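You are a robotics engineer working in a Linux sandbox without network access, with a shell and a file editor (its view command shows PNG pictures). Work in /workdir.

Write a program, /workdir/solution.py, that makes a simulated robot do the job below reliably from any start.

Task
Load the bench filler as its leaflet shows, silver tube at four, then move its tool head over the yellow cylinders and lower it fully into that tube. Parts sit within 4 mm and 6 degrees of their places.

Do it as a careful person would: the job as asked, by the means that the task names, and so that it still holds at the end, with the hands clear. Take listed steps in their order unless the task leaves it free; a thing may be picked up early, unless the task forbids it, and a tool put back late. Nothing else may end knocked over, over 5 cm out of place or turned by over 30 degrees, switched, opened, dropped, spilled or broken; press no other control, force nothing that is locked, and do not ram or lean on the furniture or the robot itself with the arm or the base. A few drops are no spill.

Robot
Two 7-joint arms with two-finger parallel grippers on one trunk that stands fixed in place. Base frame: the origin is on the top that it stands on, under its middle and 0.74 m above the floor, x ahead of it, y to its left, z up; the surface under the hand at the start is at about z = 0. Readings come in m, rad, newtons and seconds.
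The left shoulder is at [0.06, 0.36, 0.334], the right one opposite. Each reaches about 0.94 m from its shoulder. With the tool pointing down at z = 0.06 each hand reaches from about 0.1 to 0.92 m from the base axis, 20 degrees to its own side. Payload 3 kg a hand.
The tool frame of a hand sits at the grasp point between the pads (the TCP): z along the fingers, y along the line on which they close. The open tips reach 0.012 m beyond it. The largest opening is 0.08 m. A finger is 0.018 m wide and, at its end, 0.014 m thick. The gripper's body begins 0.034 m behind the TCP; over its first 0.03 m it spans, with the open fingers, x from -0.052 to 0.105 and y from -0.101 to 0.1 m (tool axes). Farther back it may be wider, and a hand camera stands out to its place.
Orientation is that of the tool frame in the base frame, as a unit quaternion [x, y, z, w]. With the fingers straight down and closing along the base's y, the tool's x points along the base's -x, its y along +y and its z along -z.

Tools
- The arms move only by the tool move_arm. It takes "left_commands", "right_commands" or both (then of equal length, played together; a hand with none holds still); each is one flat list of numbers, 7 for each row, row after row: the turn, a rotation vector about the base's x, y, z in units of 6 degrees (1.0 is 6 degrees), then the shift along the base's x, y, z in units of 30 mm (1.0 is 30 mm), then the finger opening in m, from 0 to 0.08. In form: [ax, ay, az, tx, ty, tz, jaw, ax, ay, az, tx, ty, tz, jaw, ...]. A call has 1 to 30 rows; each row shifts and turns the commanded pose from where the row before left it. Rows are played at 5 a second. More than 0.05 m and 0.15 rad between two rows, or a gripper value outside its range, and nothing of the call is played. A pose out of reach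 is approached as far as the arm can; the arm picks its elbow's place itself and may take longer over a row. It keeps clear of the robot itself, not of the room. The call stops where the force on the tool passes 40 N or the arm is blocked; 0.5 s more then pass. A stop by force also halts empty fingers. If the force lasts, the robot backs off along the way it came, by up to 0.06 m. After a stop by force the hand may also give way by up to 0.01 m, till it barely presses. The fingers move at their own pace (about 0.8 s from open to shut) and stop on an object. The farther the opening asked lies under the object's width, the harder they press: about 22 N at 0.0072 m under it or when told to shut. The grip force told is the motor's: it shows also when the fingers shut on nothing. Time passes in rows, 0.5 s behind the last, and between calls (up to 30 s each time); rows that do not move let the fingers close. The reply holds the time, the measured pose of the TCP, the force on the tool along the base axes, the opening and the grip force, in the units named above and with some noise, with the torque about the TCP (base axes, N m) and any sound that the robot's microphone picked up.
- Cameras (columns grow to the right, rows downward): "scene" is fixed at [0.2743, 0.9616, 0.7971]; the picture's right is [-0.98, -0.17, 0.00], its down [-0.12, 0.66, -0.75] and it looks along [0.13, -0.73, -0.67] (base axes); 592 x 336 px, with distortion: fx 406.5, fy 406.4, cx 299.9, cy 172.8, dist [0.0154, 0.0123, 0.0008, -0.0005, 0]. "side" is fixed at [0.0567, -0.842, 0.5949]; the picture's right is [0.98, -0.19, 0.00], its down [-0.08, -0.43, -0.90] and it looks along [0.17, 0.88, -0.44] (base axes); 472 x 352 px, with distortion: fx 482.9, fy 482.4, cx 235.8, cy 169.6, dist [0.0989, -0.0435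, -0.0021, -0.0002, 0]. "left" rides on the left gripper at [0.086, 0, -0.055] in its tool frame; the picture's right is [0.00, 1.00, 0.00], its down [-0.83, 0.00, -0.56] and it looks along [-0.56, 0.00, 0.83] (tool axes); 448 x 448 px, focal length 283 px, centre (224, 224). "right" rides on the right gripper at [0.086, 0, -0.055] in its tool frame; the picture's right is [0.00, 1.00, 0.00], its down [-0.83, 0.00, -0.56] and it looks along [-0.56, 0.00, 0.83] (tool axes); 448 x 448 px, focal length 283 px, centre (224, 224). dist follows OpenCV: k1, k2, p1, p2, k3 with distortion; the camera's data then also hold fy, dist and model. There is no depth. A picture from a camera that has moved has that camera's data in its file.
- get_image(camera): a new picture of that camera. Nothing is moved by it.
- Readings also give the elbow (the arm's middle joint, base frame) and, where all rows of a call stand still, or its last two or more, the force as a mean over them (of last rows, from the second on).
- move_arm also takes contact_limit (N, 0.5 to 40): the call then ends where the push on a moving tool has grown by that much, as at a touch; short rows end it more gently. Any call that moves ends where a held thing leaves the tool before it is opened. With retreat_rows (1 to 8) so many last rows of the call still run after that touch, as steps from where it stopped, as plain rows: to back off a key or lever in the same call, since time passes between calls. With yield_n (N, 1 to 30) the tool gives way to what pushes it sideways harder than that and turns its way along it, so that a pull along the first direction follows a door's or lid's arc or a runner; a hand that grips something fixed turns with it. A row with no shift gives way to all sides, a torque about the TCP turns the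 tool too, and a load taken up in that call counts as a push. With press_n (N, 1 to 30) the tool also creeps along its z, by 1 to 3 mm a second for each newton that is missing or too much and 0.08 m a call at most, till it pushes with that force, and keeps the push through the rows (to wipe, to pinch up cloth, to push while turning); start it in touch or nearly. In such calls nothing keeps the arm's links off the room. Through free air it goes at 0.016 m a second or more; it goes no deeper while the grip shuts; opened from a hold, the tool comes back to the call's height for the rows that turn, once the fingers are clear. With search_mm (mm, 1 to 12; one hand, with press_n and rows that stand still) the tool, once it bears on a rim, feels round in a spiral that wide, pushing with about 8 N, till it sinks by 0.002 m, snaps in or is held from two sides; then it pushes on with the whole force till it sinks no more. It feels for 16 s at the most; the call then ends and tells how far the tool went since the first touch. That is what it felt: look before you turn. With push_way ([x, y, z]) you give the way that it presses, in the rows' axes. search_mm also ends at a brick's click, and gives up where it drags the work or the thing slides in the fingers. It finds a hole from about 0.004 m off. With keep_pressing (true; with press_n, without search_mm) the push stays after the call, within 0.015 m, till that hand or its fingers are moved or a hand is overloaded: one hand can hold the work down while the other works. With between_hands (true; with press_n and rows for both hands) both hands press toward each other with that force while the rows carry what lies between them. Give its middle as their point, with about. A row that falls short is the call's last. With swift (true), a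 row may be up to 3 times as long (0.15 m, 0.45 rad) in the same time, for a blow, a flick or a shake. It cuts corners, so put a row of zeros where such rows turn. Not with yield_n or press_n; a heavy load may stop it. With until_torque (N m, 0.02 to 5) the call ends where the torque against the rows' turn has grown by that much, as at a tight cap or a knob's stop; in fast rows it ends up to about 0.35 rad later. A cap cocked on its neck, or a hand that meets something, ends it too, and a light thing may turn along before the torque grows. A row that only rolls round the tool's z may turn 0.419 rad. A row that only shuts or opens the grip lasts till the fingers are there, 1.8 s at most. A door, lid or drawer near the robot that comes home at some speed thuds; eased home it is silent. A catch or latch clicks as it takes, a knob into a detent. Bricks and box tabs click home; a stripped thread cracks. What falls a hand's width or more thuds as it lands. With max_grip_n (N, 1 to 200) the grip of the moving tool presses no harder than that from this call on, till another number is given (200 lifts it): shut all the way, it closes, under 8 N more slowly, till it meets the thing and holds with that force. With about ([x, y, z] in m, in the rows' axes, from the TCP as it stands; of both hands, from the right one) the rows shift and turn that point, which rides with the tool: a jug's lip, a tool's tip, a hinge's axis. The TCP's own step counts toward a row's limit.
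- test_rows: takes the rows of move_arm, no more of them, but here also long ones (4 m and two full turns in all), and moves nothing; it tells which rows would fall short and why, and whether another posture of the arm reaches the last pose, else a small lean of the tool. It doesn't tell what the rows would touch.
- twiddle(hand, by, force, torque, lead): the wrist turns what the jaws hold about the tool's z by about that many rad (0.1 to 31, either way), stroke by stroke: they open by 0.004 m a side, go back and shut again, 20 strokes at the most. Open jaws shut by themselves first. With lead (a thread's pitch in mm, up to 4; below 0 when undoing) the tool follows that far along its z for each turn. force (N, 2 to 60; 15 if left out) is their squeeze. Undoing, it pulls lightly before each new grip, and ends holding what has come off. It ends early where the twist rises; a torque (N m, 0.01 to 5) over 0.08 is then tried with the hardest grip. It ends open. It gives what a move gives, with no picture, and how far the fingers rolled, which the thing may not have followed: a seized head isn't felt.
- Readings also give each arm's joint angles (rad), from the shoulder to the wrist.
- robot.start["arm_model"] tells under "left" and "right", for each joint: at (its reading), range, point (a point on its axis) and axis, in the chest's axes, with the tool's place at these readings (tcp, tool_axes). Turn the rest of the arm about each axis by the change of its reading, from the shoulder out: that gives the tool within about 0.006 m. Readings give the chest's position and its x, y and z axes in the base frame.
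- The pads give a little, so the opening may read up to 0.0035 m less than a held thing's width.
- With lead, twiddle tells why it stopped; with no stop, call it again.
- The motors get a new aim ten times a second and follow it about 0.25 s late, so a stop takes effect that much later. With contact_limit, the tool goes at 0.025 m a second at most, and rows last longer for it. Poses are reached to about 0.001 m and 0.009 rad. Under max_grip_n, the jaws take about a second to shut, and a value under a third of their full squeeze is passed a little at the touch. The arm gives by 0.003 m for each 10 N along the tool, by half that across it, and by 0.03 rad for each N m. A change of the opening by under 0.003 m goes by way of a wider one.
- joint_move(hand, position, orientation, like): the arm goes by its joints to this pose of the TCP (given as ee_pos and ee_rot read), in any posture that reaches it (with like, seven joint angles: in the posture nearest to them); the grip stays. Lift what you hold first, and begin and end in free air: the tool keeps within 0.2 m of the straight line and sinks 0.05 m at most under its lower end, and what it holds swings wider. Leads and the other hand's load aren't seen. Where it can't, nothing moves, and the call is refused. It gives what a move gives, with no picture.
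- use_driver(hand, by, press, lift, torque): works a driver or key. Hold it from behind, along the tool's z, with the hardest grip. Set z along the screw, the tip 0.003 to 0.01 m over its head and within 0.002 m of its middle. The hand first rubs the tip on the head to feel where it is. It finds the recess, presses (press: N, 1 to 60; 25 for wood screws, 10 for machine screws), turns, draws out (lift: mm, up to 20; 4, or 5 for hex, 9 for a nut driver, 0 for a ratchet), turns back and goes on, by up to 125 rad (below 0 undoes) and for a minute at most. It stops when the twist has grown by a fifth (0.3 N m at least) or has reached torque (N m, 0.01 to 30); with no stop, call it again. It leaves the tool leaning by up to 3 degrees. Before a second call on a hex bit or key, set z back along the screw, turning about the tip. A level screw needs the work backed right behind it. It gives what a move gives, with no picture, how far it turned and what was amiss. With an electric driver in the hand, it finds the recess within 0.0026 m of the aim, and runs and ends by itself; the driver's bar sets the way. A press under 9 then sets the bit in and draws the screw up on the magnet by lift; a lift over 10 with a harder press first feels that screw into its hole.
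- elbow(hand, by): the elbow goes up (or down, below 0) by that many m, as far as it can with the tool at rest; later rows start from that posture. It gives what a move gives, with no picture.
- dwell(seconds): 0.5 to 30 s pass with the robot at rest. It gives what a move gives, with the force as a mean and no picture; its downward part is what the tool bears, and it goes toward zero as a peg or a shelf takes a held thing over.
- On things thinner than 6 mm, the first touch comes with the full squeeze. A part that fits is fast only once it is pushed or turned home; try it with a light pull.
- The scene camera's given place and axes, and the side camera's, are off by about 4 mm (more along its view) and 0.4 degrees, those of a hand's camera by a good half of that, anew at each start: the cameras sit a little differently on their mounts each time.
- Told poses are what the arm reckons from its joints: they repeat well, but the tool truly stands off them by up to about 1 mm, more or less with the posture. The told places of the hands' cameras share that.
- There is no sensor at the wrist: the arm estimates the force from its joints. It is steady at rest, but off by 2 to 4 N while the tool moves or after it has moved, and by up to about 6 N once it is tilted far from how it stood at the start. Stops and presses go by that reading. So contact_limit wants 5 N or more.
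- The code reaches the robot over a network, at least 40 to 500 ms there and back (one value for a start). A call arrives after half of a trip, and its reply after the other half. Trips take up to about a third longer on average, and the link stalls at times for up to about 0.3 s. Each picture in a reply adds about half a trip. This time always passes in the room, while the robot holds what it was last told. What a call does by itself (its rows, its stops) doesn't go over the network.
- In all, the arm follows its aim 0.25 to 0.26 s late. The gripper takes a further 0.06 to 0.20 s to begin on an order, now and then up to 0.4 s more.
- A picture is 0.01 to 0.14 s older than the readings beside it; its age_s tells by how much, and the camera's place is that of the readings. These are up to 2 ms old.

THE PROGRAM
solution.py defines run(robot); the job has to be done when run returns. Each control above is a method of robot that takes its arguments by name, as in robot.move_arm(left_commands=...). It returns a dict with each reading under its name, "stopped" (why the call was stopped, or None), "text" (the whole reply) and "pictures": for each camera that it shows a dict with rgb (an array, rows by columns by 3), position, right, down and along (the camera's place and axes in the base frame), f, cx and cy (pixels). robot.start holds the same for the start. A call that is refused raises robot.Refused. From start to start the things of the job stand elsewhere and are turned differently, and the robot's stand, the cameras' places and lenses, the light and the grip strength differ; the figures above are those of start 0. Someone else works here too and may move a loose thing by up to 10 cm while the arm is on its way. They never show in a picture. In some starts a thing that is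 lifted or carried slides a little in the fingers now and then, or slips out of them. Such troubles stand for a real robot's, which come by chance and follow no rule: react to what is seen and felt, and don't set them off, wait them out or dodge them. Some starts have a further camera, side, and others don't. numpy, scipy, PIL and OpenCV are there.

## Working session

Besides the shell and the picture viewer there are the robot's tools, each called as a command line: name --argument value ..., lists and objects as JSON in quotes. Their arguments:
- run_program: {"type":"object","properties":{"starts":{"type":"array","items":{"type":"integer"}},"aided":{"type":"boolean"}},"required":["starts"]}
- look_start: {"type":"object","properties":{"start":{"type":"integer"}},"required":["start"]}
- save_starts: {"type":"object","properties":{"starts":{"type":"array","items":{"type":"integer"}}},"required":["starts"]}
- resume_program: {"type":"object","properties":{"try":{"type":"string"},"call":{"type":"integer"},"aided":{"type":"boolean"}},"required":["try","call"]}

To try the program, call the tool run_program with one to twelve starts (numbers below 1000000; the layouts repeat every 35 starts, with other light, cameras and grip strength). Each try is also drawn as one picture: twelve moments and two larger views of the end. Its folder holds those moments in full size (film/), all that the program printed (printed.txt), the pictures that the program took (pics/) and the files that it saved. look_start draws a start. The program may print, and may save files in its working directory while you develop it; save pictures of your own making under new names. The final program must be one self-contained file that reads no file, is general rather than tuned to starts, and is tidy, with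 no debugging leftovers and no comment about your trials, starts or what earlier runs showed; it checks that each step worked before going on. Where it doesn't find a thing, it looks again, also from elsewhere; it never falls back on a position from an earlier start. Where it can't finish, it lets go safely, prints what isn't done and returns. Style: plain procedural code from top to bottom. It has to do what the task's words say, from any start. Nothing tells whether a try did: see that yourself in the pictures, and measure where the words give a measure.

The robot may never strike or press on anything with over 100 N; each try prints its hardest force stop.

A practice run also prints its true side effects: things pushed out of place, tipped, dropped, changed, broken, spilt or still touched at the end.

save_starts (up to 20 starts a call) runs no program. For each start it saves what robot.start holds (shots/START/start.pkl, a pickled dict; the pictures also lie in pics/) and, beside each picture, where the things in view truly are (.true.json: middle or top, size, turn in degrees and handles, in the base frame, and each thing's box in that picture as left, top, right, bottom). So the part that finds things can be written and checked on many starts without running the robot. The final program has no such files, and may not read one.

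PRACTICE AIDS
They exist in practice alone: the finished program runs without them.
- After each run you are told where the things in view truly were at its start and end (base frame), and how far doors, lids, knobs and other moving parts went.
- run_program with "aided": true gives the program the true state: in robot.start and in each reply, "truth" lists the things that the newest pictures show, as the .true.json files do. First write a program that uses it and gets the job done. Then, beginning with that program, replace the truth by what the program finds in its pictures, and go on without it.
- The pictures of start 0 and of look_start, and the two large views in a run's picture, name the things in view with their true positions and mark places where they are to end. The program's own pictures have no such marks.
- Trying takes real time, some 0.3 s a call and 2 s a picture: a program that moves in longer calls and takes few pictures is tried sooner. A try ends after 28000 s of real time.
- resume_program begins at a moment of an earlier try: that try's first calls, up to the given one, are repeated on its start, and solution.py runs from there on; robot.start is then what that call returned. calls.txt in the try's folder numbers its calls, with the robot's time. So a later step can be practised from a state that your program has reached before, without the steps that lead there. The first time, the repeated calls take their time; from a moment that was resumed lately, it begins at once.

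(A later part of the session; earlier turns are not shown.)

```bash
cd /workdir && cat src/f_find.py
```

```text
# ---------------------------------------------------------------- finding the parts

HEIGHT = {"holder": HOLDER_HEIGHT, "tube": TUBE_HEIGHT}
INSIDE = {"holder": lathe((0.022, 0.008), (0.015, 0.03), (0.015, 0.045), (0.015, 0.06))[::5],
          "tube": lathe(*[(0.005, z) for z in np.linspace(0.01, 0.11, 11)])[::10]}
LYING = {"holder": frame(UP * 0.025, turn(1, np.pi / 2 + 0.09)) @ frame(-UP * HOLDER_HEIGHT / 2),
         "tube": frame(UP * TUBE_RADIUS, turn(1, np.pi / 2)) @ frame(-UP * TUBE_HEIGHT / 2)}
FLOORS = {"rack": RACK_TOP, "tray": NEST_RIM, "strip": NEST_FLOOR, "plate": PLATE_TOP}
STILL_THERE, SURE, CERTAIN = 0.35, 0.48, 0.7
DULLEST_SILVER, BRIGHTEST_BLACK, BRIGHTEST_SILVER = 0.62, 0.77, 1.14
CELL = 0.0016

# For each way that a part may rest: how far it may be off a guess, and its score's handicap.
STATES = {"seated": ([0.001, 0.001, 2e-5, 0.002, 0.002, 0.01], 0.0),
          "standing": ([0.008, 0.008, 5e-5, 0.001, 0.001, 0.3], 0.08),
          "lying": ([0.008, 0.008, 1e-4, 0.002, 0.002, 0.3], 0.12),
          "free": ([0.008, 0.008, 0.008, 0.2, 0.2, 0.2], 0.22)}

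# For a held part: its shape, how far it may be off, and by how much equal fits may differ.
HELD = {"holder": ("holder", [0.004, 0.0007, 0.005, 0.015, 0.1, 0.05], 0.0),
        "tube": ("held tube", [0.001, 0.0005, 0.005, 0.008, 0.1, 0.05], 0.08)}
SLIGHT_SWINGS = (0, -0.05, 0.05, -0.13, 0.13, -0.28, 0.28)
WIDE_SWINGS = np.outer(np.arange(0.4, 1.7, 0.14), (-1, 1)).ravel()

# A loose tube's fit is tried again from nearby: with another slope, moved along, moved aside.
REFINEMENTS = ((0, 0, 0.008), (0.45, 0.024, 0), (0.2, 0.011, 0))


def parts_of(job, kind):
    return [part for part in job["parts"] if part["kind"] == kind]


def is_known(job, part):
    return any(other is part for other in job["parts"])


def forget(job, part):
    job["parts"] = [other for other in job["parts"] if other is not part]
    job["last seen"] = middle_of(part["kind"], part["pose"])
    log("  forget", part["kind"], part["name"], job["last seen"])  #DBG


def middle_of(kind, pose):
    return apply(pose, UP * HEIGHT[kind] / 2)


def seat(filler, kind, nest):
    return filler @ frame((0, NEST_Y[nest], NEST_FLOOR + BORE_FLOOR * (kind == "tube")))


def rack_slots(job):
    return [job["filler"] @ frame((RACK_X + k * RACK_PITCH, RACK_Y, RACK_FLOOR))
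            for k in range(-2, 3)]


def sockets(job, kind):
    """All places that are made for a part to stand in."""
    return [seat(job["filler"], kind, nest) for nest in NEST_Y] + rack_slots(job) * (kind == "tube")


def aligned(kind, target, pose):
    """The target, turned about its axis as near to the pose as the part's symmetry allows."""
    rot = target[:3, :3].T @ pose[:3, :3]
    spin = np.arctan2(rot[1, 0] - rot[0, 1], rot[0, 0] + rot[1, 1])
    if kind == "holder":
        spin = np.round(spin / (np.pi / 2)) * np.pi / 2
    return target @ frame(rot=turn(2, spin))


def nests_for(part):
    return [nest for nest in NEST_Y
            if part["kind"] == "holder" or part["silver"] == (nest == SILVER_NEST)]


def seated_at(job, part):
    """The nest in which a part sits as it should, or None."""
    for nest in nests_for(part):
        place = aligned(part["kind"], seat(job["filler"], part["kind"], nest), part["pose"])
        shift, swing = difference(place, part["pose"])
        if length(shift[:2]) < 0.0045 and abs(shift[2]) < 0.002 and length(swing) < 0.07:
            return nest
    return None


def loose(job, kind):
    return [part for part in parts_of(job, kind) if seated_at(job, part) is None]


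def unfilled(job, kind):
    return sorted(set(NEST_Y) - {seated_at(job, part) for part in parts_of(job, kind)})


def in_front(view, point, solids):
    """Those of the solids that may hide some of a part near the point."""
    line = np.linspace(view["pose"][:3, 3], point, 25)
    return [s for s in solids if np.any(distance(s, line) < np.linspace(0.02, 0.09, 25))]


def shows(view, kind, pose, solids, share):
    """Whether a part would lie within the picture, with that share of it unhidden."""
    points = apply(pose, INSIDE[kind])
    return (in_picture(view, project(view, points)).all()
            and visible(view, points, solids).mean() > share)


def end_on(view, kind, pose):
    """Whether a tube is seen so nearly along its axis that its outline tells little."""
    sight = unit(view["pose"][:3, 3] - middle_of(kind, pose))
    return kind == "tube" and abs(sight @ pose[:3, 2]) > 0.955


def flank(view, pose, solids):
    """The brightness along the visible side of a tube, against that of its surroundings."""
    side = unit(apply(inverse(pose), view["pose"][:3, 3]) * [1, 1, 0]) * TUBE_RADIUS
    points = apply(pose, [turn(2, (-0.6, 0, 0.6)) @ side + UP * z
                          for z in np.linspace(0.008, 0.105, 14)])
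    points = points[visible(view, points[:, 1], solids)]
    return np.median(sample(view["light"], project(view, points)), axis=1) / view["white"]


def on_table(job, point):
    return -0.14 < point[0] < WALL_X + 0.02 and -1.1 < apply(inverse(job["filler"]), point)[1] < 0.85


def floor_at(job, point):
    """The height of the table under a point, or of the rack, tray or plate that stands there."""
    solids, low = filler_solids(job), point * [1, 1, 0] + UP * 0.004
    return next((top for name, top in FLOORS.items() if distance(solids[name], low) < 0), 0.0)


def over_floor(job, view, pixel, height):
    """The first point on a line of sight that is no more than a height over the floor there."""
    for floor in FLOORS.values():
        point = on_level(view, pixel, floor + height)
        if floor_at(job, point) >= floor:
            return point
    return on_level(view, pixel, height)


def can_rest(kind, pose, solids):
    """Whether a part would be borne on both sides of its middle, and not be sunk into anything."""
    body = part_balls(kind, pose)
    gap = np.min([body[:, 2]] + [distance(s, body[:, :3]) for s in solids], axis=0) - body[:, 3]
    props = (body[gap < 0.008, :2] - middle_of(kind, pose)[:2]) @ unit(pose[:2, 2])
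    return gap.min() > -0.014 and np.any(props > -0.015) and np.any(props < 0.015)


def judge(view, kind, guess, state, solids):
    """A part near a guess, as far off it as its state allows, with a score of up to 1."""
    spread, handicap = STATES[state]
    middle = middle_of(kind, guess)
    reach = max((spread[0] + 0.003) * view["f"] / length(middle - view["pose"][:3, 3]), 5)
    shape = "sunk holder" if (kind, state) == ("holder", "seated") else kind
    pose, share = fit(view, shape, guess, spread, solids, (*np.geomspace(reach, 4, 4), 3, 3),
                      inverse(guess) @ frame(middle))
    inside = apply(pose, INSIDE[kind])
    pixels = project(view, inside[visible(view, inside, solids)])
    yellow = sample(view["yellow"], pixels) > HUE + 0.07
    share *= np.sum(yellow == (kind == "holder")) / max(len(yellow), 0.3 * len(inside))
    if kind == "tube":
        light = flank(view, pose, solids)
        share *= len(light) > 2 and np.mean(np.abs(light - np.median(light)) < 0.2) ** 2
    if state != "seated":
        share *= min(1, 0.6 + 0.5 * len(yellow) / len(inside)) - 0.4 * (not can_rest(kind, pose, solids))
    return {"kind": kind, "pose": pose, "state": state, "score": share - handicap}


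def best_of(view, kind, guesses, solids, best=None):
    """The part that fits best of (pose, state) guesses; a good fit spares the unlikelier states."""
    for guess, state in sorted(guesses, key=lambda guess: STATES[guess[1]][1]):
        if not best or state == best["state"] or best["score"] < 0.96 - 1.5 * STATES[state][1]:
            part = judge(view, kind, guess, state, solids)
            if not best or part["score"] > best["score"]:
                best = part
    return best


def locate(job, view, kind, guesses, solids):
    """The part that the picture shows at the place of some guesses, or None."""
    near = [(socket, "seated") for socket in sockets(job, kind)
            if length(middle_of(kind, socket) - middle_of(kind, guesses[0][0])) < 0.03]
    part = best_of(view, kind, near + [guess for guess in guesses if guess[1] != "seated"], solids)
    for slope, along, aside in REFINEMENTS * (kind == "tube"):
        if part["state"] in ("lying", "free") and part["score"] > STILL_THERE:
            middle, axis = middle_of(kind, part["pose"]), part["pose"][:3, 2]
            shift = axis * along + unit(np.cross(axis, middle - view["pose"][:3, 3])) * aside
            guesses = [guess for s in (0, -1, 1) for guess in
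                       tube_poses(job, view, middle + s * shift, axis, {0, -slope, slope})]
            part = best_of(view, kind, guesses, solids, part)
    middle = middle_of(kind, part["pose"])
    flat = frame((*middle[:2], floor_at(job, middle)),
                 turn(2, np.arctan2(part["pose"][1, 2], part["pose"][0, 2]))) @ LYING[kind]
    if abs(tilt(part["pose"]) - tilt(flat)) < 0.1 and abs(middle - middle_of(kind, flat))[2] < 0.004:
        part.update(pose=flat, state="lying")
    if part["score"] > 0.3: log("  locate", kind, part["state"], "%.2f" % part["score"], against(kind, part["pose"]))  #DBG
    return {**part, "proof": part["score"] - SURE} if part["score"] > SURE else None


def laid(kind, middle, heading, lean):
    """The pose of a part whose axis leans from the upright toward a heading."""
    return frame(middle, turn(2, heading) @ turn(1, lean)) @ frame(-UP * HEIGHT[kind] / 2)


def holder_poses(job, view, pixel):
    """The (pose, state) guesses for a holder whose middle is seen at a pixel."""
    return [(laid("holder", over_floor(job, view, pixel, height), heading, lean), state)
            for state, lean, height, headings in (("standing", 0, 0.035, (0, 30, 60)),
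                                                  ("lying", 1.66, 0.025, range(0, 360, 30)),
                                                  ("free", 0.15, 0.035, range(0, 360, 90)),
                                                  ("free", 1.57, 0.025, range(0, 360, 30)),
                                                  ("free", 0.7, 0.035, range(0, 360, 45)))
            for heading in np.radians(headings)]


def holder_guesses(job, view):
    """The guesses for each yellow patch that no known holder accounts for."""
    mask = np.uint8(ndimage.binary_fill_holes(view["yellow"] > HUE + 0.07))
    for _ in range(8):
        for part, corners in itertools.product(parts_of(job, "holder"), HOLDER_PIECES):
            pixels = project(view, apply(part["pose"], corners * [1.1, 1.1, 1]))
            cv2.fillConvexPoly(mask, cv2.convexHull(pixels.astype(np.int32)), 0)
        depth = cv2.distanceTransform(np.pad(mask, 1), cv2.DIST_L2, 5)[1:-1, 1:-1]
        pixel = peaks_of(cv2.GaussianBlur(depth, (0, 0), 3), 3, 1)[0]
        point = on_level(view, pixel, HOLDER_HEIGHT / 2)
        radius = depth[pixel[1], pixel[0]]
        if radius < 5:
            return
        cv2.circle(mask, pixel.tolist(), int(1.5 * radius), 0, -1)
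        if radius * length(point - view["pose"][:3, 3]) / view["f"] > 0.015 and on_table(job, point):
            yield holder_poses(job, view, pixel)


def from_above(view, image, plane, cells):
    """The image as it lies on a level plane, in square cells round the plane's origin."""
    corners = block(both(20), both(20), [0])
    warp = cv2.getPerspectiveTransform(np.float32(project(view, apply(plane, corners * CELL))),
                                       np.float32(corners[:, :2] + cells / 2))
    return cv2.warpPerspective(image, warp, (cells, cells), borderMode=cv2.BORDER_REPLICATE)


def edge_runs(flat, run, slack):
    """For each cell, how much of a run along its row has an edge within some cells of it."""
    flat = cv2.blur(flat, (7, 1))
    edge = cv2.absdiff(np.roll(flat, 1, 0), np.roll(flat, -1, 0))
    edge = np.minimum(edge / 0.1, 1) * (edge >= cv2.dilate(edge, np.ones((5, 1))))
    return cv2.blur(cv2.dilate(edge, np.ones((2 * slack + 1, 1))), (int(run / CELL) | 1, 1))


def bars(view, height, likely):
    """(score, middle, axis) of tube-sized bars at about a height, among the likely pixels."""
    middle, found = on_level(view, view["centre"], height), []
    cells = 2 * int(min(length(middle - view["pose"][:3, 3]), 0.35) / CELL)
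    half, reach = round(TUBE_RADIUS / CELL), round(TUBE_HEIGHT / 2 / CELL)
    for heading in np.radians(np.arange(0, 180, 7.5)):
        plane = frame(middle, turn(2, heading))
        flat = from_above(view, view["light"], plane, cells)
        side, end = edge_runs(flat, 0.075, 1), edge_runs(flat.T, 0.015, 6).T
        sides = np.sqrt(np.abs(np.roll(side, half, 0) * np.roll(side, -half, 0)))
        beyond = np.roll(sides, 2 * reach, 1) + np.roll(sides, -2 * reach, 1)
        score = ((sides - beyond / 4) * (1 + np.roll(end, reach, 1) + np.roll(end, -reach, 1)) / 3
                 * cv2.blur(from_above(view, likely, plane, cells), (2 * reach - 3, half + 3)))
        found += [(score[cell[1], cell[0]], apply(plane, [*(cell - cells / 2) * CELL, 0]), plane[:3, 0])
                  for cell in peaks_of(score, reach, 4)]
    return found


def mouths(view):
    """The pixels of dark spots that have the size of a standing tube's mouth."""
    radius = NECK_RADIUS * view["f"] / max(view["pose"][2, 3] - TUBE_HEIGHT, 0.1)
    dark, far = cv2.GaussianBlur(view["dark"], (0, 0), radius / 3), int(1.5 * radius)
    ring = cv2.circle(np.zeros((2 * far + 1,) * 2, np.uint8), (far, far), far, 1)
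    return peaks_of(dark - cv2.dilate(dark, ring), 2 * far, 20)


def tube_poses(job, view, middle, axis, slopes):
    """The (pose, state) guesses that look about like a tube with this middle and this axis."""
    sight, pixel = unit(middle - view["pose"][:3, 3]), project(view, middle)
    low, level = over_floor(job, view, pixel, TUBE_RADIUS), np.cross(np.cross(axis, sight), UP)
    tries = [(low, level, "lying"), (low, -level, "lying"),
             (over_floor(job, view, pixel, TUBE_HEIGHT / 2), UP, "standing")]
    tries += [(middle, sign * (axis + sight * slope), "free") for slope in slopes for sign in (1, -1)]
    return [(laid("tube", point, np.arctan2(y, x), np.arctan2(np.hypot(x, y), z)), state)
            for point, (x, y, z), state in tries]


def doubtful(part):
    """Whether a loose tube may yet be a mere pattern; each picture that agrees adds to its proof."""
    return part["kind"] == "tube" and part["state"] != "seated" and part["proof"] < CERTAIN - SURE


def sure_parts(job, kind):
    return [part for part in parts_of(job, kind) if not doubtful(part)]


def missing_shades(job):
    """The least and the most brightness that a missing tube may have."""
    silver = [tube["silver"] for tube in sure_parts(job, "tube")]
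    return (DULLEST_SILVER if silver.count(False) >= len(NEST_Y) - 1 else 0,
            BRIGHTEST_BLACK if any(silver) else BRIGHTEST_SILVER)


def tube_guesses(job, view):
    """The guesses for each socket, for each dark mouth and for the best bars."""
    for socket in sockets(job, "tube"):
        yield [(socket, "seated")]
    for pixel in mouths(view):
        foot = over_floor(job, view, pixel, TUBE_HEIGHT) - UP * TUBE_HEIGHT
        if on_table(job, foot):
            yield [(frame(foot), "standing"), (frame(foot), "free")]
    least, most = np.multiply(missing_shades(job), view["white"]) - 0.08
    likely = np.float32((view["yellow"] < HUE) & (view["light"] > least) & (view["light"] < most))
    found = [bar for height in (0.015, 0.05, 0.09) if height < view["pose"][2, 3] - 0.08
             for bar in bars(view, height, likely) if bar[0] > 0.22 and on_table(job, bar[1])]
    solids, tried = scenery({**job, "parts": []}, FLOORS), []
    for _, middle, axis in sorted(found, key=lambda bar: -bar[0]):
        pixel = project(view, middle)
        if (len(tried) < 10 and all(length(on_level(view, pixel, p[2]) - p) > 0.02 for p in tried)
                and visible(view, middle[None], solids)[0]):
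            tried.append(middle)
            yield tube_poses(job, view, middle, axis, (0, -0.6, 0.6, -1.4, 1.4))


def admit_tubes(job, found):
    """Fills up the sure tubes with the likeliest of the rest, and marks the silver one."""
    least, most = missing_shades(job)
    known, found = sure_parts(job, "tube"), found + list(filter(doubtful, job["parts"]))
    job["parts"], new = parts_of(job, "holder") + known, []
    for tube in sorted(found, key=lambda tube: (doubtful(tube), -tube["score"])):
        if (least < tube["shine"] < most and len(known + new) < len(NEST_Y)
                and not part_at(job, "tube", tube["pose"])):
            job["parts"].append(tube)
            new.append(tube)
    if new and most == BRIGHTEST_SILVER:
        brightest = max(new, key=lambda tube: (not doubtful(tube), tube["shine"]))
        limit = DULLEST_SILVER if len(known + new) == len(NEST_Y) else BRIGHTEST_BLACK
        for tube in new:
            tube["silver"] = bool(tube is brightest and tube["shine"] > limit)
    log("  shine", [(round(float(t["shine"]), 2), round(float(t["score"]), 2), t["silver"]) for t in new]) if new else None  #DBG


def part_at(job, kind, pose):
    """The known part that takes up a place, or None."""
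    for part in parts_of(job, kind):
        if distance(part_solids(part)[0], middle_of(kind, pose)) < 0.35 * WIDTH[kind]:
            return part
    return None


def discover(job, view, kind):
    """Adds the parts of a kind that the picture shows and that are not known yet."""
    def is_new(pose):
        return (not part_at(sure, kind, pose) and not end_on(view, kind, pose)
                and shows(view, kind, pose, solids, 0.3))

    tubes = []
    for guesses in (holder_guesses if kind == "holder" else tube_guesses)(job, view):
        sure = {**job, "parts": sure_parts(job, "holder") + sure_parts(job, "tube")}
        solids = in_front(view, middle_of(kind, guesses[0][0]), scenery(sure))
        guesses = [guess for guess in guesses if is_new(guess[0])]
        part = guesses and locate(job, view, kind, guesses, solids)
        if part and is_new(part["pose"]) and all(
                length(middle_of(kind, part["pose"]) - place) > 0.005 for place in job["disproved"]):
            part.update(name=next(job["names"]), silver=False)
            if kind == "holder":
                job["parts"].append(part)
            else:
                tubes.append({**part, "shine": np.median(flank(view, part["pose"], solids))})
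    if kind == "tube":
        admit_tubes(job, tubes)


def review(job, view, parts):
    """Measures anew those of the parts that should be in plain view, or forgets them."""
    for part in parts:
        kind, pose, state = part["kind"], part["pose"], part["state"]
        solids = in_front(view, middle_of(kind, pose), scenery(job, [part["name"]]))
        if not shows(view, kind, pose, solids, 0.45):
            continue
        if state == "seated" and seated_at(job, part):
            log("  check", kind, seated_at(job, part), "%.2f" % judge(view, kind, pose, state, solids)["score"])  #DBG
            if judge(view, kind, pose, state, solids)["score"] > STILL_THERE:
                continue
        guesses = [(pose, state), (pose, "free")]
        if kind == "holder":
            guesses += holder_poses(job, view, project(view, middle_of(kind, pose)))
        found = locate(job, view, kind, guesses, solids)
        if found:
            same = length(apply(found["pose"] - pose, [0 * UP, HEIGHT[kind] * UP])).max() < 0.01
            part.update(found, proof=found["proof"] + same * part["proof"])
        else:
            forget(job, part)
            job["disproved"].append(job["last seen"])


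def fit_held(view, kind, pose, tcp, solids):
    """A held part's pose, where it may have slid or swung between the pads, and if it is clear.

    Of fits that are about as good, the one that assumes the least swing is taken. A tube whose
    outline fits nowhere points roughly at the camera.
    """
    def swung(swing, slide=0.0):
        return shifted(nudged(pads, [0, 0, 0, 0, swing, 0]), -UP * slide) @ inverse(pivot)

    shape, spread, as_good = HELD[kind]
    axes = np.column_stack([np.cross(tcp[:3, 1], pose[:3, 2]), tcp[:3, 1], pose[:3, 2]])
    pads = frame(tcp[:3, 3], Rotation.from_matrix(axes).as_matrix())
    solids, pivot = in_front(view, middle_of(kind, pose), solids), inverse(pose) @ pads
    fits = [fit(view, shape, pose, [2e-4, 2e-4, 0.002, 0.002, 0.002, 0.01], solids, (6, 4, 3, 3), pivot)]
    for swings in [SLIGHT_SWINGS] + [WIDE_SWINGS] * (kind == "tube"):
        fits += [fit(view, shape, swung(swing, slide), spread, solids, (16, 11, 7, 4, 3, 3), pivot)
                 for slide in (0, 0.006, 0.014) for swing in swings]
        best = max(share for _, share in fits)
        if best > CERTAIN:
            break
    found = fits[0][0] if fits[0][1] > best - as_good else next(f for f, share in fits if share > best - 0.02)
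    log("  held share %.2f" % best, "change", *[v.round(1) for v in np.array(difference(pose, found)) * [[1000], [57.3]]], against(kind, found))  #DBG
    if kind == "tube" and (best < 0.51 or end_on(view, kind, found)):
        x, _, z = apply(inverse(pads), view["pose"][:3, 3])
        log("UNCLEAR")  #DBG
        return swung(np.arctan(x / z)), False
    return found if best > 0.4 else pose, True
```

```bash
cd /workdir && cat src/e_see.py src/dbg.py src/exp8.py
```

```text
# ---------------------------------------------------------------- pictures

def camera_pose(job, hand, picture):
    """A hand camera's pose as it is told, but tied to the place that is read for the tool."""
    axes = np.column_stack([picture["right"], picture["down"], picture["along"]])
    return frame(tool(job, hand)[:3, 3] + axes @ CAMERA[:3, :3].T @ CAMERA[:3, 3], axes)


def finger_solids(pose, jaw):
    return [box(pose, (-x, x), sorted((s * (jaw / 2 + y0), s * (jaw / 2 + y1))), z)
            for s in (-1, 1) for x, y0, y1, z in ((0.0095, -0.001, 0.015, (-0.009, 0.013)),
                                                  (0.0105, 0.002, 0.021, (-0.02, -0.005)),
                                                  (0.011, 0.008, 0.028, (-0.045, -0.014)))]


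def shoot(job, hand):
    """A picture from a hand's camera, with the channels in which edges are sought."""
    job["now"] = job["robot"].dwell(seconds=0.5)
    picture = job["robot"].get_image(camera=hand)["pictures"][hand]
    colour = np.sqrt(cv2.GaussianBlur(np.asarray(picture["rgb"], np.float32), (0, 0), 0.7) / 128)
    red, green, blue = np.moveaxis(colour, 2, 0)
    light = colour.mean(axis=2)
    return {"hand": hand, "pose": camera_pose(job, hand, picture) @ job["mount"][hand],
            "f": picture["f"], "centre": np.array([picture["cx"], picture["cy"]]) - 0.5,
            "fingers": finger_solids(tool(job, hand), opening(job, hand)),
            "colour": colour, "light": light, "dark": -light, "white": np.percentile(light, 70),
            "yellow": np.minimum(red, green) - blue, "red": red - np.maximum(green, blue)}


def project(view, points):
    local = apply(inverse(view["pose"]), points)
    return view["centre"] + view["f"] * local[..., :2] / np.maximum(local[..., 2:], 0.01)


def on_level(view, pixels, height):
    """Where the lines of sight through pixels meet a level plane."""
    flat = (np.asarray(pixels, float) - view["centre"]) / view["f"]
    rays = flat @ view["pose"][:3, :2].T + view["pose"][:3, 2]
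    eye = view["pose"][:3, 3]
    return eye + rays * (height - eye[2]) / np.minimum(rays[..., 2:], -1e-3)


def in_picture(view, pixels, border=2):
    size = np.array(view["light"].shape[::-1])
    return np.all((pixels >= border) & (pixels <= size - 1 - border), axis=-1)


def sample(image, pixels):
    if image.ndim == 3:
        return np.stack([sample(image[..., k], pixels) for k in range(image.shape[2])], axis=-1)
    return ndimage.map_coordinates(image, [pixels[..., 1], pixels[..., 0]], order=1, mode="nearest")


def hidden(eye, points, solids):
    """Which of the points lie in or behind one of the solids."""
    covered = np.zeros(len(points), bool)
    for solid in solids:
        to_solid, half, rounding = solid
        start = apply(to_solid, eye)
        size = half + [rounding, rounding, 0]
        t = (np.array([[-size], [size]]) - start) / (apply(to_solid, points) - start + 1e-12)
        first = np.maximum(t.min(axis=0).max(axis=1), 0)
        last = np.minimum(t.max(axis=0).min(axis=1), 1)
        hit = first < last
        if hit.any():
            shares = np.linspace(first[hit], last[hit], 9)[..., None]
            covered[hit] |= distance(solid, eye + shares * (points[hit] - eye)).min(axis=0) < 0
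    return covered


def visible(view, points, solids):
    return (in_picture(view, project(view, points))
            & ~hidden(view["pose"][:3, 3], points, solids + view["fingers"]))


# ---------------------------------------------------------------- fitting shapes to edges

HUE = 0.18


def block(x, y, z):
    return np.array(list(itertools.product(x, y, z)), float)


def lathe(*rings):
    """The corners of a round piece, given as (radius, height) pairs."""
    angles = np.linspace(0, 2 * np.pi, 40, endpoint=False)
    return np.array([(r * np.cos(a), r * np.sin(a), z) for r, z in rings for a in angles])


def both(half, middle=0.0):
    return middle - half, middle + half


def bevelled(middle, half, bevel):
    return np.vstack([block(*map(both, half - less, middle)) for less in bevel * (1 - np.eye(3))])


LABEL_PIECES = [block(both(0.0066), both(0.0082), [0]) + label for label in LABELS]
DIVIDER_PIECES = [block(both(0.029), both(0.0072, y * PITCH), [0.0223]) for y in np.arange(-1.5, 2)]
HOLDER_PIECES = [bevelled((0, 0, 0.005), (0.02785, 0.02785, 0.00445), 0.00115),
                 lathe((0.02275, 0.009), (0.02275, 0.0681), (0.02185, HOLDER_HEIGHT))]
TUBE_PIECES = [lathe((0.0128, 0), (0.0128, 0.09), (NECK_RADIUS, 0.0945)),
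               lathe((NECK_RADIUS, 0.09), (NECK_RADIUS, TUBE_HEIGHT))]
MOUTH = lathe((NECK_RADIUS - 0.001, TUBE_HEIGHT))

# A shape lists channels, each with the convex pieces that together stand out in it. Where two
# outlines run close together, the first one counts.
SHAPES = {
    "labels": {"light": LABEL_PIECES},
    "tray": {"light": LABEL_PIECES + DIVIDER_PIECES},
    "holder": {"yellow": HOLDER_PIECES},
    "sunk holder": {"yellow": [np.maximum(corners, [-1, -1, 0.0066]) for corners in HOLDER_PIECES]},
    "tube": {"dark": [MOUTH], "colour": TUBE_PIECES},
    "held tube": {"colour": TUBE_PIECES, "dark": [MOUTH]},
    "handle": {"red": [bevelled((HANDLE_X, 0, HANDLE_Z), (0.0225, 0.0105, 0.0095), 0.0025)]},
}


def outline(view, pose, pieces, solids, taken):
    """Points on the pieces' visible outline, away from the taken pixels, and its normals there."""
    eye = apply(inverse(pose), view["pose"][:3, 3])
    points, normals, hulls = [np.zeros((0, 3))], [np.zeros((0, 2))], []
    for corners in pieces:
        if np.ptp(corners[:, 2]) == 0 and unit(eye - corners[0])[2] < 0.25:
            continue
        pixels = project(view, apply(pose, corners))
        order = cv2.convexHull(pixels.astype(np.float32), returnPoints=False)[:, 0]
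        order = np.append(order, order[0])
        sides = np.diff(pixels[order], axis=0)
        outward = unit(sides)[:, ::-1] * [1, -1]
        way = np.append(0, np.cumsum(length(sides)))
        count = int(np.clip(way[-1] / 2, 8, 300))
        at = np.interp((np.arange(count) + 0.5) * way[-1] / count, way, np.arange(len(way)))
        side = np.minimum(at.astype(int), len(sides) - 1)
        first, second = corners[order[side]], corners[order[side + 1]]
        points.append(first + (at - side)[:, None] * (second - first))
        normals.append(outward[side])
        hulls.append((outward, np.sum(outward * pixels[order[:-1]], axis=1)))
    points, normals = np.vstack(points), np.vstack(normals)
    keep = visible(view, apply(pose, points), solids)
    beyond = project(view, apply(pose, points)) + normals
    keep &= np.all(length(beyond[:, None] - taken) > 6, axis=1)
    for outward, limits in hulls:
        keep &= np.any(beyond @ outward.T > limits, axis=1)
    return points[keep], normals[keep]


def edges(image, pixels, normals, reach):
    """How far along each normal the image falls most (in colour: changes most), and how much."""
    steps = np.arange(-reach - 0.5, reach + 0.6, 0.5)
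    spots = pixels[:, None] + steps[:, None] * normals[:, None]
    fall = sum(sample(image, spots - normals[:, None] + aside)
               - sample(image, spots + normals[:, None] + aside)
               for s in (-0.8, 0.8) for aside in [normals[:, None, ::-1] * [s, -s]]) / 2
    if image.ndim == 3:
        fall = length(fall)
    before, here, after = fall[:, :-2], fall[:, 1:-1], fall[:, 2:]
    peaks = np.where((here > before) & (here >= after), np.maximum(here, 0), 0)
    best = (np.arange(len(pixels)),
            np.argmax(np.sqrt(peaks) / (1 + (steps[1:-1] / reach) ** 2), axis=1))
    bend = np.minimum(before + after - 2 * here, -1e-6)
    return steps[1:-1][best[1]] + np.clip((before - after) / bend / 4, -0.3, 0.3)[best], peaks[best]


def fit(view, shape, pose, spread, solids, reaches=(9, 6, 4, 3, 3), pivot=np.eye(4)):
    """The pose near a guess that the picture shows, and the share of its outline that fits.

    The spread tells how far the guess may be off, as a shift and a turn of the pivot, a frame
    in the shape. Each round seeks edges within its reach in pixels. Hue is blurred in the
    pictures, so the rounds of shortest reach go by the whole colour.
    """
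    spread = np.append(spread, 0.3)
    x = np.zeros(7)
    for reach in reaches:
        poses = [nudged(pose @ pivot, x[:6] + step) @ inverse(pivot)
                 for step in 1e-5 * np.eye(7, 6, -1)]
        slopes, misses, trust, ways, pixels = [], [], [], [], np.zeros((0, 2))
        for channel, pieces in SHAPES[shape].items():
            points, normals = outline(view, poses[0], pieces, solids, pixels)
            pixels, *moved = [project(view, apply(near, points)) for near in poses]
            sharp = reach <= 3 and channel in ("yellow", "red")
            offset, contrast = edges(view["colour" if sharp else channel], pixels, normals, reach)
            if sharp:
                contrast *= ((sample(view[channel], pixels - 3 * normals) > HUE)
                             & (sample(view[channel], pixels + 3 * normals) < HUE + 0.05))
            slopes.append(np.column_stack([*np.sum((moved - pixels) * normals, axis=2) / 1e-5,
                                           np.ones(len(points))]))
            misses.append(offset - x[6])
            ways.append(normals)
            trust.append(np.clip((contrast - 0.03) / 0.07, 0, 1))
        slopes, misses, trust = np.vstack(slopes), np.concatenate(misses), np.concatenate(trust)
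        step = np.zeros(7)
        for scale in np.geomspace(reach, reach / 4, 5):
            weighted = slopes.T * trust / (1 + ((misses - slopes @ step) / scale) ** 2) ** 2
            step = np.linalg.solve(weighted @ slopes + np.diag(2 / spread ** 2),
                                   weighted @ misses - 2 * x / spread ** 2)
        x += step
    matched = np.sqrt(trust) * np.clip(1.6 - np.abs(misses - slopes @ step), 0, 1)
    rarity = np.sum(np.vstack(ways) @ np.vstack(ways).T > 0.95, axis=1) ** -0.5
    return (nudged(pose @ pivot, x[:6]) @ inverse(pivot),
            min(matched.sum() / max(len(trust), 30), matched @ rarity / max(rarity.sum(), 1)))


def peaks_of(image, size, count):
    """The pixels of the highest local maxima."""
    rows, columns = np.nonzero(image == ndimage.maximum_filter(image, size))
    order = np.argsort(-image[rows, columns])[:count]
    return np.column_stack([columns, rows])[order]


def spot_filler(view):
    """The filler's pose, from five white labels in a row beside five dark nests, or None."""
    blur = 0.0035 * view["f"] / (view["pose"][2, 3] - LABEL_Z)
    light = cv2.GaussianBlur(view["light"], (0, 0), blur)
    peaks = peaks_of(light - cv2.GaussianBlur(light, (0, 0), 2 * blur), int(4 * blur), 250)
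    spots = on_level(view, peaks, LABEL_Z)
    black = np.vstack([LABELS + by for by in ((-LABEL_X, 0, 0), (0, -0.022, 0), (0, 0.022, 0))])
    best, found = 1.05, None
    for a, b in spots[np.argwhere(np.abs(length(spots[:, None] - spots) - 4 * PITCH) < 0.018)]:
        pose = frame((a + b) / 2, turn(2, np.arctan2(b[0] - a[0], a[1] - b[1]))) @ frame(-LABELS[2])
        stretch = [1, length(a - b) / (4 * PITCH), 1]
        contrast = (sample(light, project(view, apply(pose, LABELS * stretch))).min()
                    / sample(light, project(view, apply(pose, black * stretch))).max())
        if contrast > best:
            best, found = contrast, pose
    if found is None:
        return None
    spread = [0.005, 0.005, 0.01, 0.02, 1e-4, 0.03]
    found, share = fit(view, "labels", found, spread, [], (2 * blur, 2 * blur, 3, 3))
    log("filler contrast %.2f share %.2f" % (best, share))  #DBG
    return found if share > 0.7 else None


def fit_mounts(sightings):
    """How the cameras truly sit on the hands, and the filler's pose, from (view, filler) pairs."""
    def unpack(x):
        return ({"left": nudged(np.eye(4), x[:6]), "right": nudged(np.eye(4), x[6:12])},
                nudged(upright(sightings[0][1], 0.0), x[12:18]))

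    def misses(x):
        mounts, filler = unpack(x)
        pixels = [project({**view, "pose": shifted(view["pose"], arm_error) @ mounts[view["hand"]]},
                          apply(filler, LABELS)) - project(view, apply(seen, LABELS))
                  for (view, seen), arm_error in zip(sightings, x[18:].reshape(-1, 3))]
        return np.append(np.ravel(pixels) / 0.15, x / spread)

    spread = np.array([0.0025, 0.0025, 0.005, 0.004, 0.004, 0.004] * 2
                      + [0.02, 0.02, 0.0006, 0.001, 0.001, 0.05] + [0.0003] * 3 * len(sightings))
    x = least_squares(misses, 0 * spread, x_scale=spread).x
    log("mounts", (1000 * x[[0, 1, 2, 6, 7, 8]]).round(1), np.degrees(x[[3, 4, 5, 9, 10, 11]]).round(2), "rms %.2f" % (0.15 * misses(x)[:-len(x)].std()), unpack(x)[1][:3, 3], np.degrees(unpack(x)[1][1, 0]).round(2))  #DBG
    return unpack(x)


def spot_head(job, view):
    """Reads the carriage's place and the head's depth from the red handle; returns success."""
    red = cv2.GaussianBlur(np.float32(view["red"] > HUE + 0.07), (0, 0), 12)
    to_filler = inverse(job["filler"])
    eye = apply(to_filler, view["pose"][:3, 3])
    for point in apply(to_filler, on_level(view, peaks_of(red, 25, 3), HANDLE_Z)):
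        _, y, z = eye + (point - eye) * (HANDLE_X - eye[0]) / (point[0] - eye[0])
        if abs(z - HANDLE_Z + HEAD_STROKE / 2) < HEAD_STROKE:
            pose, share = fit(view, "handle", job["filler"] @ frame((0, y, z - HANDLE_Z)),
                              [1e-5, 0.01, 0.01, 1e-5, 1e-5, 1e-5], [])
            log("head", (to_filler @ pose)[1:3, 3], "share %.2f" % share)  #DBG
            if share > 0.6:
                job["carriage"], job["lowered"] = (to_filler @ pose)[1:3, 3] * [1, -1]
                return True
    return False




# ---- development wrapper
import pickle, time, traceback
np.set_printoptions(precision=4, suppress=True, linewidth=200)
_LOG = []
_PICS = []
_STATE = {"n": 0, "clock": 0}
def log(*a):
    _LOG.append("[%d %.0f p%d] " % (_STATE["n"], _STATE["clock"], len(_PICS) - 1) + " ".join(str(x) for x in a))
def note(**kw):
    _PICS[-1].setdefault("notes", []).append(kw)
def against(kind, pose):
    T = _PICS[-1].get("truth")
    if not T: return "at %s tilt %.0f" % (middle_of(kind, pose), np.degrees(tilt(pose)))
    T = [t for t in (T["things"] if isinstance(T, dict) else T) if ("tube" if kind == "tube" else "yellow cyl") in t["name"]]
    if not T: return "NO TRUTH"
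    c = middle_of(kind, pose); t = min(T, key=lambda t: length(c - t["centre"]))
    ye = (np.degrees(np.arctan2(pose[1, 0], pose[0, 0])) - t["yaw"] + 45) % 90 - 45 if kind == "holder" and t["tilt"] < 20 else 0
    return "true %s err %s tilt %.1f/%s yaw %.1f" % (t["centre"], (1000 * (c - t["centre"])).round(1), np.degrees(tilt(pose)), t["tilt"], ye)
class _Proxy:
    def __init__(self, robot):
        self._r = robot; self.start = robot.start; self.Refused = robot.Refused; self.last = robot.start
    def __getattr__(self, name):
        def f(**kw):
            try:
                r = getattr(self._r, name)(**kw)
            except self.Refused as e:
                log("REFUSED", name, e); raise
            _STATE["n"] += 1
            if "clock" in r:
                self.last = r; _STATE["clock"] = r["clock"]
                extra = [l for l in r["text"].split("\n") if not l.startswith(("clock", "left_", "right_", "chest", "head pan", "stops so far", "left joints", "right joints"))]
                if extra or r["stopped"]: log("TEXT", name, r["stopped"], extra)
            for c, p in r["pictures"].items():
                _PICS.append(dict(cam=c, pic=p, truth=r.get("truth"), n=_STATE["n"], now={k: v for k, v in self.last.items() if k not in ("pictures", "text", "truth")}))
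            return r
        return f
_run = run
def run(robot):
    t = time.process_time()
    try:
        _run(_Proxy(robot))
    except Exception:
        log(traceback.format_exc()); print(traceback.format_exc()[-600:])
    log("cpu %.0f" % (time.process_time() - t))
    open("log.txt", "w").write("\n".join(_LOG) + "\n")
    pickle.dump(_PICS, open("P.pkl", "wb"))

# ---- experiment: let each tube go once somewhere on its way, to practise the recovery
_plan_bypass, _swing_to, _drop = plan_bypass, swing_to, {"n": 0, "q": None}
def plan_bypass(job, hand, part, target):
    stops = list(_plan_bypass(job, hand, part, target))
    _drop["rng"] = rng = np.random.default_rng(int(job["now"]["clock"] * 1000))
    if stops and part["kind"] == "tube" and part["state"] == "seated" and _drop["n"] < 5 and is_holding(job, hand, "tube"):
        w = length(np.diff(links(np.array([joints(job, hand)] + stops))[0][6], axis=0)) + 0.03
        _drop.update(q=stops[rng.choice(len(stops), p=w / w.sum())], n=_drop["n"] + 1)
    return stops
def swing_to(job, hand, q, *a):
    if q is not _drop["q"]:
        return _swing_to(job, hand, q, *a)
    q0 = joints(job, hand); rng = _drop["rng"]; L = length(links(q0)[0][6] - links(q)[0][6]); v = rng.uniform(0.06, 0.2)
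    t0 = max(0, rng.uniform(0, 1) - 0.4 * v / L)
    if t0 * L > 0.01: _swing_to(job, hand, q0 + t0 * (q - q0))
    dt = min(v / 5 / L, 0.13 / max(length(difference(tool_at(job, hand, q0), tool_at(job, hand, q))[1]), 0.01))
    T = [tool_at(job, hand, q0 + min(1, t0 + k * dt) * (q - q0)) for k in range(5)]
    log("DROP", np.round(apply(inverse(job["filler"]), T[2][:3, 3]), 3), job["filler"][:3, 3])
    rows = [[*np.degrees(difference(T[i], T[i + 1])[1]) / 6, *difference(T[i], T[i + 1])[0] / 0.03, 0.032 * (i >= 1)] for i in range(4)]
    try: job["now"] = job["robot"].move_arm(**{hand + "_commands": np.ravel(rows).tolist()})
    except job["robot"].Refused: pass
    play(job, hand, still(2)); job["aim"][hand] = tool(job, hand)
    return False
STEPS = STEPS[:3]
```

```bash
cd /workdir && cat src/d_plan.py
```

```text
# ---------------------------------------------------------------- choosing grips

GRIP_HEIGHT = {"holder": 0.058, "tube": 0.102}
LOWER_GRIPS = {"holder": [0.03], "tube": [0.058, 0.014]}
WIDTH = {"holder": 2 * HOLDER_RADIUS, "tube": 0.025}
PICK_JAW = {"holder": 0.068, "tube": 0.042}
PUT_JAW = {"holder": 0.06, "tube": 0.04}
ENTRY = {"holder": 0.014, "tube": 0.068}
HOME = {"holder": 0.002, "tube": 0.006}
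LEAST_RISE = {"holder": 0.04, "tube": 0.07}
RISE = {"holder": 0.05, "tube": 0.085}
HARD = 5.0
SPINS = np.arange(0, 360, 15)
SYMMETRY = {"holder": 90, "tube": 15}
STROKES = np.arange(0, 0.125, 0.01)
GRID = 0.005

# Degrees between the fingers and a lying part; at the blind ones the camera looks along it.
LEANS, BLIND_LEANS = (-90, -30, 0, 20, 35, 45, 55, 65, 90), (-75, -60)

# Where the foot of a carried tube can pass the head: x in the filler's frame, and height.
GATES = ((-0.115, 0.13), (-0.095, 0.175), (-0.115, 0.175), (-0.095, 0.205), (-0.07, 0.24),
         (-0.06, 0.28), (0.135, 0.13), (0.11, 0.18), (0.11, 0.21))


def stances(job, hand, poses, solids, jaw, sweep=None):
    """Free postures for any of the tool poses: for each, the pose's index, its angles, its cost."""
    index, found = [], [np.zeros((0, 7))]
    for k in np.flatnonzero(hand_gaps(hand, poses, solids, jaw) > 0.002):
        q = postures(job, hand, poses[k])
        q = q[strain(job, q) < strain(job, q[:1]) + 1.5]
        q = q[np.sort(np.unique(np.round(q[:, [2, 4]] / 0.45), axis=0, return_index=True)[1])][:12]
        index += [k] * len(q)
        found.append(q)
    index, q = np.array(index, int), np.vstack(found)
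    if not len(q):
        return index, q, np.zeros(0)
    gap = clearance(job, hand, q, solids, jaw, sweep=sweep)
    cost = strain(job, q) + 4 * np.maximum(0, 1 - gap / 0.014) ** 2 + 0.5 * (1 - gap / 0.03) ** 2
    for failed in job["trouble"][hand]:
        apart = (links(q)[0][4] - links(failed)[0][4]) * [1, 1, 0.3]
        cost += 2 * np.exp(-(length(apart) / 0.05) ** 2)
    free = gap > 0.002
    return index[free], q[free], cost[free]


def is_free(job, hand, pose, jaw, without=()):
    """Whether the arm can take the tool from where it is to a pose nearby and has room there."""
    track = follow(job, hand, joints(job, hand), [pose])
    return (track is not None and clearance(job, hand, track, obstacles(job, hand, without), jaw,
                                            sweep=UP * 0.03)[0] > 0)


def cheapest(plans):
    return min(plans, key=lambda plan: plan["cost"], default=None)


def plan_pick(job, part, target):
    """The easiest way to take a part so that it can go to the target, or None."""
    kind, options = part["kind"], []
    sweep = UP * LEAST_RISE[kind]
    standing, to_lie = tilt(part["pose"]) < 0.3, bool(tilt(target) > 1)
    leans = range(-30, 31, 10) if standing else LEANS + BLIND_LEANS * (kind == "holder" or to_lie)
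    source = shifted(part["pose"], UP * 0.004 * (not standing))
    heights = [GRIP_HEIGHT[kind]] + LOWER_GRIPS[kind] * to_lie
    for hand, lean, height in itertools.product(HANDS, leans, heights):
        solids = obstacles(job, hand, [part["name"]])
        grips = [frame(UP * height, pointing(spin, lean)) for spin in SPINS]
        i, from_q, from_cost = stances(job, hand, source @ grips, solids, PICK_JAW[kind], sweep)
        if not len(i):
            continue
        j, to_q, to_cost = stances(job, hand, target @ grips, solids, PUT_JAW[kind], sweep)
        if not len(j):
            continue
        onward = to_cost + 0.3 * length(from_q[:, None] - to_q)
        onward[(SPINS[i, None] - SPINS[j]) % SYMMETRY[kind] != 0] = np.inf
        cost = (from_cost + onward.min(axis=1) + standing * max(-lean / 60, lean / 25)
                + 0.8 * (lean in BLIND_LEANS) + 0.6 * (hand != job["busy"]))
        options += [(cost[k], hand, source @ grips[i[k]], from_q[k])
                    for k in np.argsort(cost)[:5] if np.isfinite(cost[k])]
    for cost, hand, pose, q in sorted(options, key=lambda option: option[0]):
        hover = above(job, hand, q, PICK_JAW[kind], LEAST_RISE[kind], RISE[kind])
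        if hover is not None:
            return {"part": part, "target": target, "hand": hand, "pose": pose, "hover": hover,
                    "cost": cost}
    return None


def plan_hovers(job, hand, poses, jaw, least, most, without=()):
    """(cost, hand, tool pose, posture above it) for the easiest of the tool poses."""
    index, q, cost = stances(job, hand, poses, obstacles(job, hand, without), jaw, UP * least)
    cost = cost + 0.3 * length(q - joints(job, hand)) + 0.6 * (hand != job["busy"])
    options = [(cost[k], hand, poses[index[k]], above(job, hand, q[k], jaw, least, most))
               for k in np.argsort(cost)[:8]]
    return [option for option in options if option[3] is not None]


def plan_put(job, hand, part, target):
    """The hovers from which the held part can be lowered on to the target."""
    kind = part["kind"]
    poses = [target @ frame(rot=turn(2, np.radians(spin))) @ inverse(part["grip"])
             for spin in range(0, 360, SYMMETRY[kind])]
    return plan_hovers(job, hand, poses, PUT_JAW[kind], LEAST_RISE[kind], RISE[kind])


def plan_bypass(job, hand, part, target):
    """A short free chain of postures that takes a held part past the head to a hover, or none.

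    The way over the filler counts more than that over the bare table in front of it.
    """
    def price(chain):
        path = links(np.linspace(chain[:-1], chain[1:], 4))[0][6] * MIRROR[hand] + job["shoulder"][hand]
        over = apply(inverse(head), (path[1:] + path[:-1]) / 2)[..., 0] > LABEL_X
        return (np.sum(length(np.diff(path, axis=0)) * (1 + 0.8 * over))
                + 0.03 * length(np.diff(chain, axis=0)).sum())

    @functools.cache
    def is_clear(a, b):
        return leg_is_free(job, hand, np.array(a), np.array(b), solids, load, 0.014)

    def beside(q, *shift):
        return follow(job, hand, q, [shifted(tool_at(job, hand, q), head[:3, :3] @ shift)])

    start, jaw = joints(job, hand), opening(job, hand)
    head = job["filler"] @ frame((0, job["carriage"], 0))
    if not (inverse(head) @ target)[1, 3] < 0 < (inverse(head) @ tool(job, hand))[1, 3] - 0.04:
        return []
    solids = obstacles(job, hand) + arm_solids(job, OTHER[hand])
    load, hovers = part_balls(part["kind"], part["grip"]), plan_put(job, hand, part, target)
    poses = [head @ frame((x, 0, z), turn(2, np.radians(spin))) @ inverse(part["grip"])
             for x, z in GATES for spin in SPINS]
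    _, gates, cost = stances(job, hand, poses, solids, jaw)
    if not hovers or not len(gates):
        return []
    lifts = [[start]] + [[start, beside(start, 0, 0, up)] for up in (0.04, 0.09, 0.14, 0.19)]
    chains = []
    for k in np.flatnonzero(clearance(job, hand, gates, solids, jaw, load) > 0.014):
        ease, _, _, hover = min(hovers, key=lambda option: option[0] + length(option[3] - gates[k]))
        before, after = beside(gates[k], 0, 0.06, 0), beside(gates[k], 0, -0.07, 0)
        for pieces in itertools.product(lifts, ([gates[k]], [gates[k], after], [before, after]),
                                        ([hover], [beside(hover, -0.1, 0.04, 0.025), hover])):
            if all(stop is not None for stop in sum(pieces, [])):
                chain = np.vstack(sum(pieces, []))
                chains.append((price(chain) + 0.02 * (cost[k] + ease + len(chain)), chain))
    for _, chain in sorted(chains, key=lambda option: option[0]):
        if all(is_clear(tuple(a), tuple(b)) for a, b in zip(chain, chain[1:])):
            log("bypass", len(chain), "price %.2f" % _)  #DBG
            return chain[1:]
    log("NO BYPASS")  #DBG
    return []


def way_to_open(job, part, points):
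    """For each of the points, how far the part would have to be pushed from there to open table."""
    def room(*heights):
        taken = [distance(solid, cells + UP * z) < 0
                 for solid in scenery(job, [part["name"]]) for z in heights]
        return GRID * ndimage.distance_transform_edt(~np.any(taken, axis=0))

    cells = np.moveaxis(np.mgrid[-0.15:WALL_X + 0.02:GRID, -0.7:1.1:GRID, 0:1][..., 0], 0, -1)
    along = apply(inverse(job["filler"]), cells)[..., 1]
    body = part_balls(part["kind"], part["pose"])
    is_open = ((room(0.06, 0.21) > 0.12) & (room(0.003) > 0.06) & (cells[..., 0] > 0.15)
               & (along < RACK_Y))
    for shoulder in job["shoulder"].values():
        is_open &= length((cells - shoulder)[..., :2]) > 0.27
    toll = np.where(room(max(np.min(body[:, 2] - body[:, 3]), 0) + 0.004) > GRID, GRID, 20 * GRID)
    for place in job["dead ends"]:
        toll += 4 * GRID * (length((cells - place)[..., :2]) < 0.025)
    far = np.where(is_open, 0.0, 2.0)
    for _ in range(200):
        far = np.minimum(far, cv2.erode(far, cv2.getStructuringElement(cv2.MORPH_CROSS, (3, 3))) + toll)
    return sample(far, (points - cells[0, 0])[..., 1::-1] / GRID)


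def push_lines(job, part):
    """(way of the part, way of the fingers, free strokes) for pushes along and across a part.

    An edge beside the part may guide it straight, and a slanted push at its end swings it out.
    """
    middle, lines, standing = middle_of(part["kind"], part["pose"]), [], tilt(part["pose"]) < 0.3
    axis = (inverse(job["filler"]) @ part["pose"])[:3, 2]
    heading = np.pi / 4 if standing else np.arctan2(axis[1], axis[0])
    askew = (heading + np.pi / 4) % (np.pi / 2) - np.pi / 4
    for swing, quarter in itertools.product([0] + [-askew] * bool(standing or 0.03 < abs(askew) < 0.45),
                                            range(4)):
        body = part_balls(part["kind"], frame(middle, turn(2, swing)) @ frame(-middle) @ part["pose"])
        way = job["filler"][:3, :3] @ turn(2, heading + swing + quarter * np.pi / 2)[:, 0]
        gap = gaps(body[:, :3] + UP * 0.002 + STROKES[:, None, None] * way, body[:, 3],
                   scenery(job, [part["name"]]))
        count = np.cumprod(gap > min(gap[0], 0) - 0.003).sum()
        lines += [(way, turn(2, np.radians(slant)) @ way, count if slant == 0 else min(count, 8))
                  for slant in ([0] if standing or quarter % 2 else [0, -30, 30]) if count > 3]
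    return lines


def push_poses(hand, part, way, stroke, solids):
    """Tool poses just behind a part, and for each how much of the stroke has room for the hand."""
    across, span = np.cross(UP, way), abs(np.cross(UP, way) @ part["pose"][:3, 2]) * HEIGHT[part["kind"]]
    rots = [pointing(np.degrees(np.arctan2(way[1], way[0])) + yaw, lean) @ turn(0, roll)
            for yaw in range(0, 360, 30) for lean in range(-50, 70, 10)
            for roll in ([0, -0.35, 0.35] if lean % 30 == 0 else [0])]
    starts = []
    for aside in np.array([0, -1, 1]) * max(0.005, 0.3 * span):
        line = middle_of(part["kind"], part["pose"]) + across * aside - way * np.mgrid[0:0.1:100j][:, None]
        edge = line[np.argmax(np.min([distance(s, line) for s in part_solids(part)], axis=0) > 0)]
        starts += [edge - 0.011 * way + UP * up for up in (0.001, 0.008, 0.013)]
    poses = np.array([frame(start, rot) @ frame(-UP * 0.005) for start in starts for rot in rots])
    close = np.arange(len(poses))
    for _ in range(10):
        close = close[hand_gaps(hand, poses[close], part_solids(part), 0) < 0.003]
        poses[close, :3, 3] -= 0.003 * way
    free, going = np.zeros(len(poses), int), np.delete(np.arange(len(poses)), close)
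    for shift in stroke:
        going = going[hand_gaps(hand, frame(shift) @ poses[going], solids, 0) > 0.002]
        free[going] += 1
    best = free.reshape(len(starts), -1).argmax(axis=0) * len(rots) + np.arange(len(rots))
    best = best[free[best] > 2]
    return poses[best], free[best]


def push_stances(job, hand, part, way, stroke):
    """(cost, tool pose, hover, share of the stroke) for ways to push a part with shut fingers."""
    solids, options = obstacles(job, hand, [part["name"]]), []
    poses, free = push_poses(hand, part, way, stroke, solids)
    index, q, cost = stances(job, hand, poses, solids, 0, UP * 0.06)
    cost += (2 * np.abs(poses[index, :3, 0] @ way * (poses[index, :3, 1] @ way))
             + 40 * (poses[index, 2, 3] - middle_of(part["kind"], part["pose"])[2]))
    for k in np.argsort(cost - 0.5 * free[index])[:20]:
        pose, track = poses[index[k]], [q[k]]
        for shift in stroke[1:free[index[k]]]:
            step = follow(job, hand, track[-1], [shifted(pose, shift)])
            if step is None or clearance(job, hand, step, solids, 0)[0] < 0.002:
                break
            track.append(step[0])
        hover = above(job, hand, q[k], 0, 0.06, 0.06)
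        if hover is not None and len(track) > 2:
            options.append((cost[k], pose, hover, len(track)))
            if len(track) == free[index[k]]:
                break
    return options


def plan_push(job, part):
    """The push that takes a part farthest toward open table, where it can be gripped, or None."""
    lines, plans = push_lines(job, part), []
    shifts = np.reshape([STROKES[:, None] * (way + slanted) / 2 for way, slanted, _ in lines],
                        (-1, len(STROKES), 3))
    far = way_to_open(job, part, middle_of(part["kind"], part["pose"]) + shifts)
    gains = [(row - STROKES * (0.1 + length(way - slanted) / 4))[:count]
             for row, (way, slanted, count) in zip(np.minimum(far[:, :1] - far, 1.5 * STROKES), lines)]
    for gain, (way, slanted, _) in sorted(zip(gains, lines), key=lambda pair: -pair[0].max()):
        stroke = STROKES[:4 + np.argmax(gain[3:]), None] * slanted
        for hand in HANDS * bool(gain.max() > (cheapest(plans)["gain"] if plans else 0)):
            plans += [{"part": part, "way": stroke[count - 1], "hand": hand, "pose": pose,
                       "hover": hover, "gain": gain[count - 1], "cost": cost - 50 * gain[count - 1]}
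                      for cost, pose, hover, count in push_stances(job, hand, part, way, stroke)
                      if gain[count - 1] > 0]
    return cheapest(plans)
```

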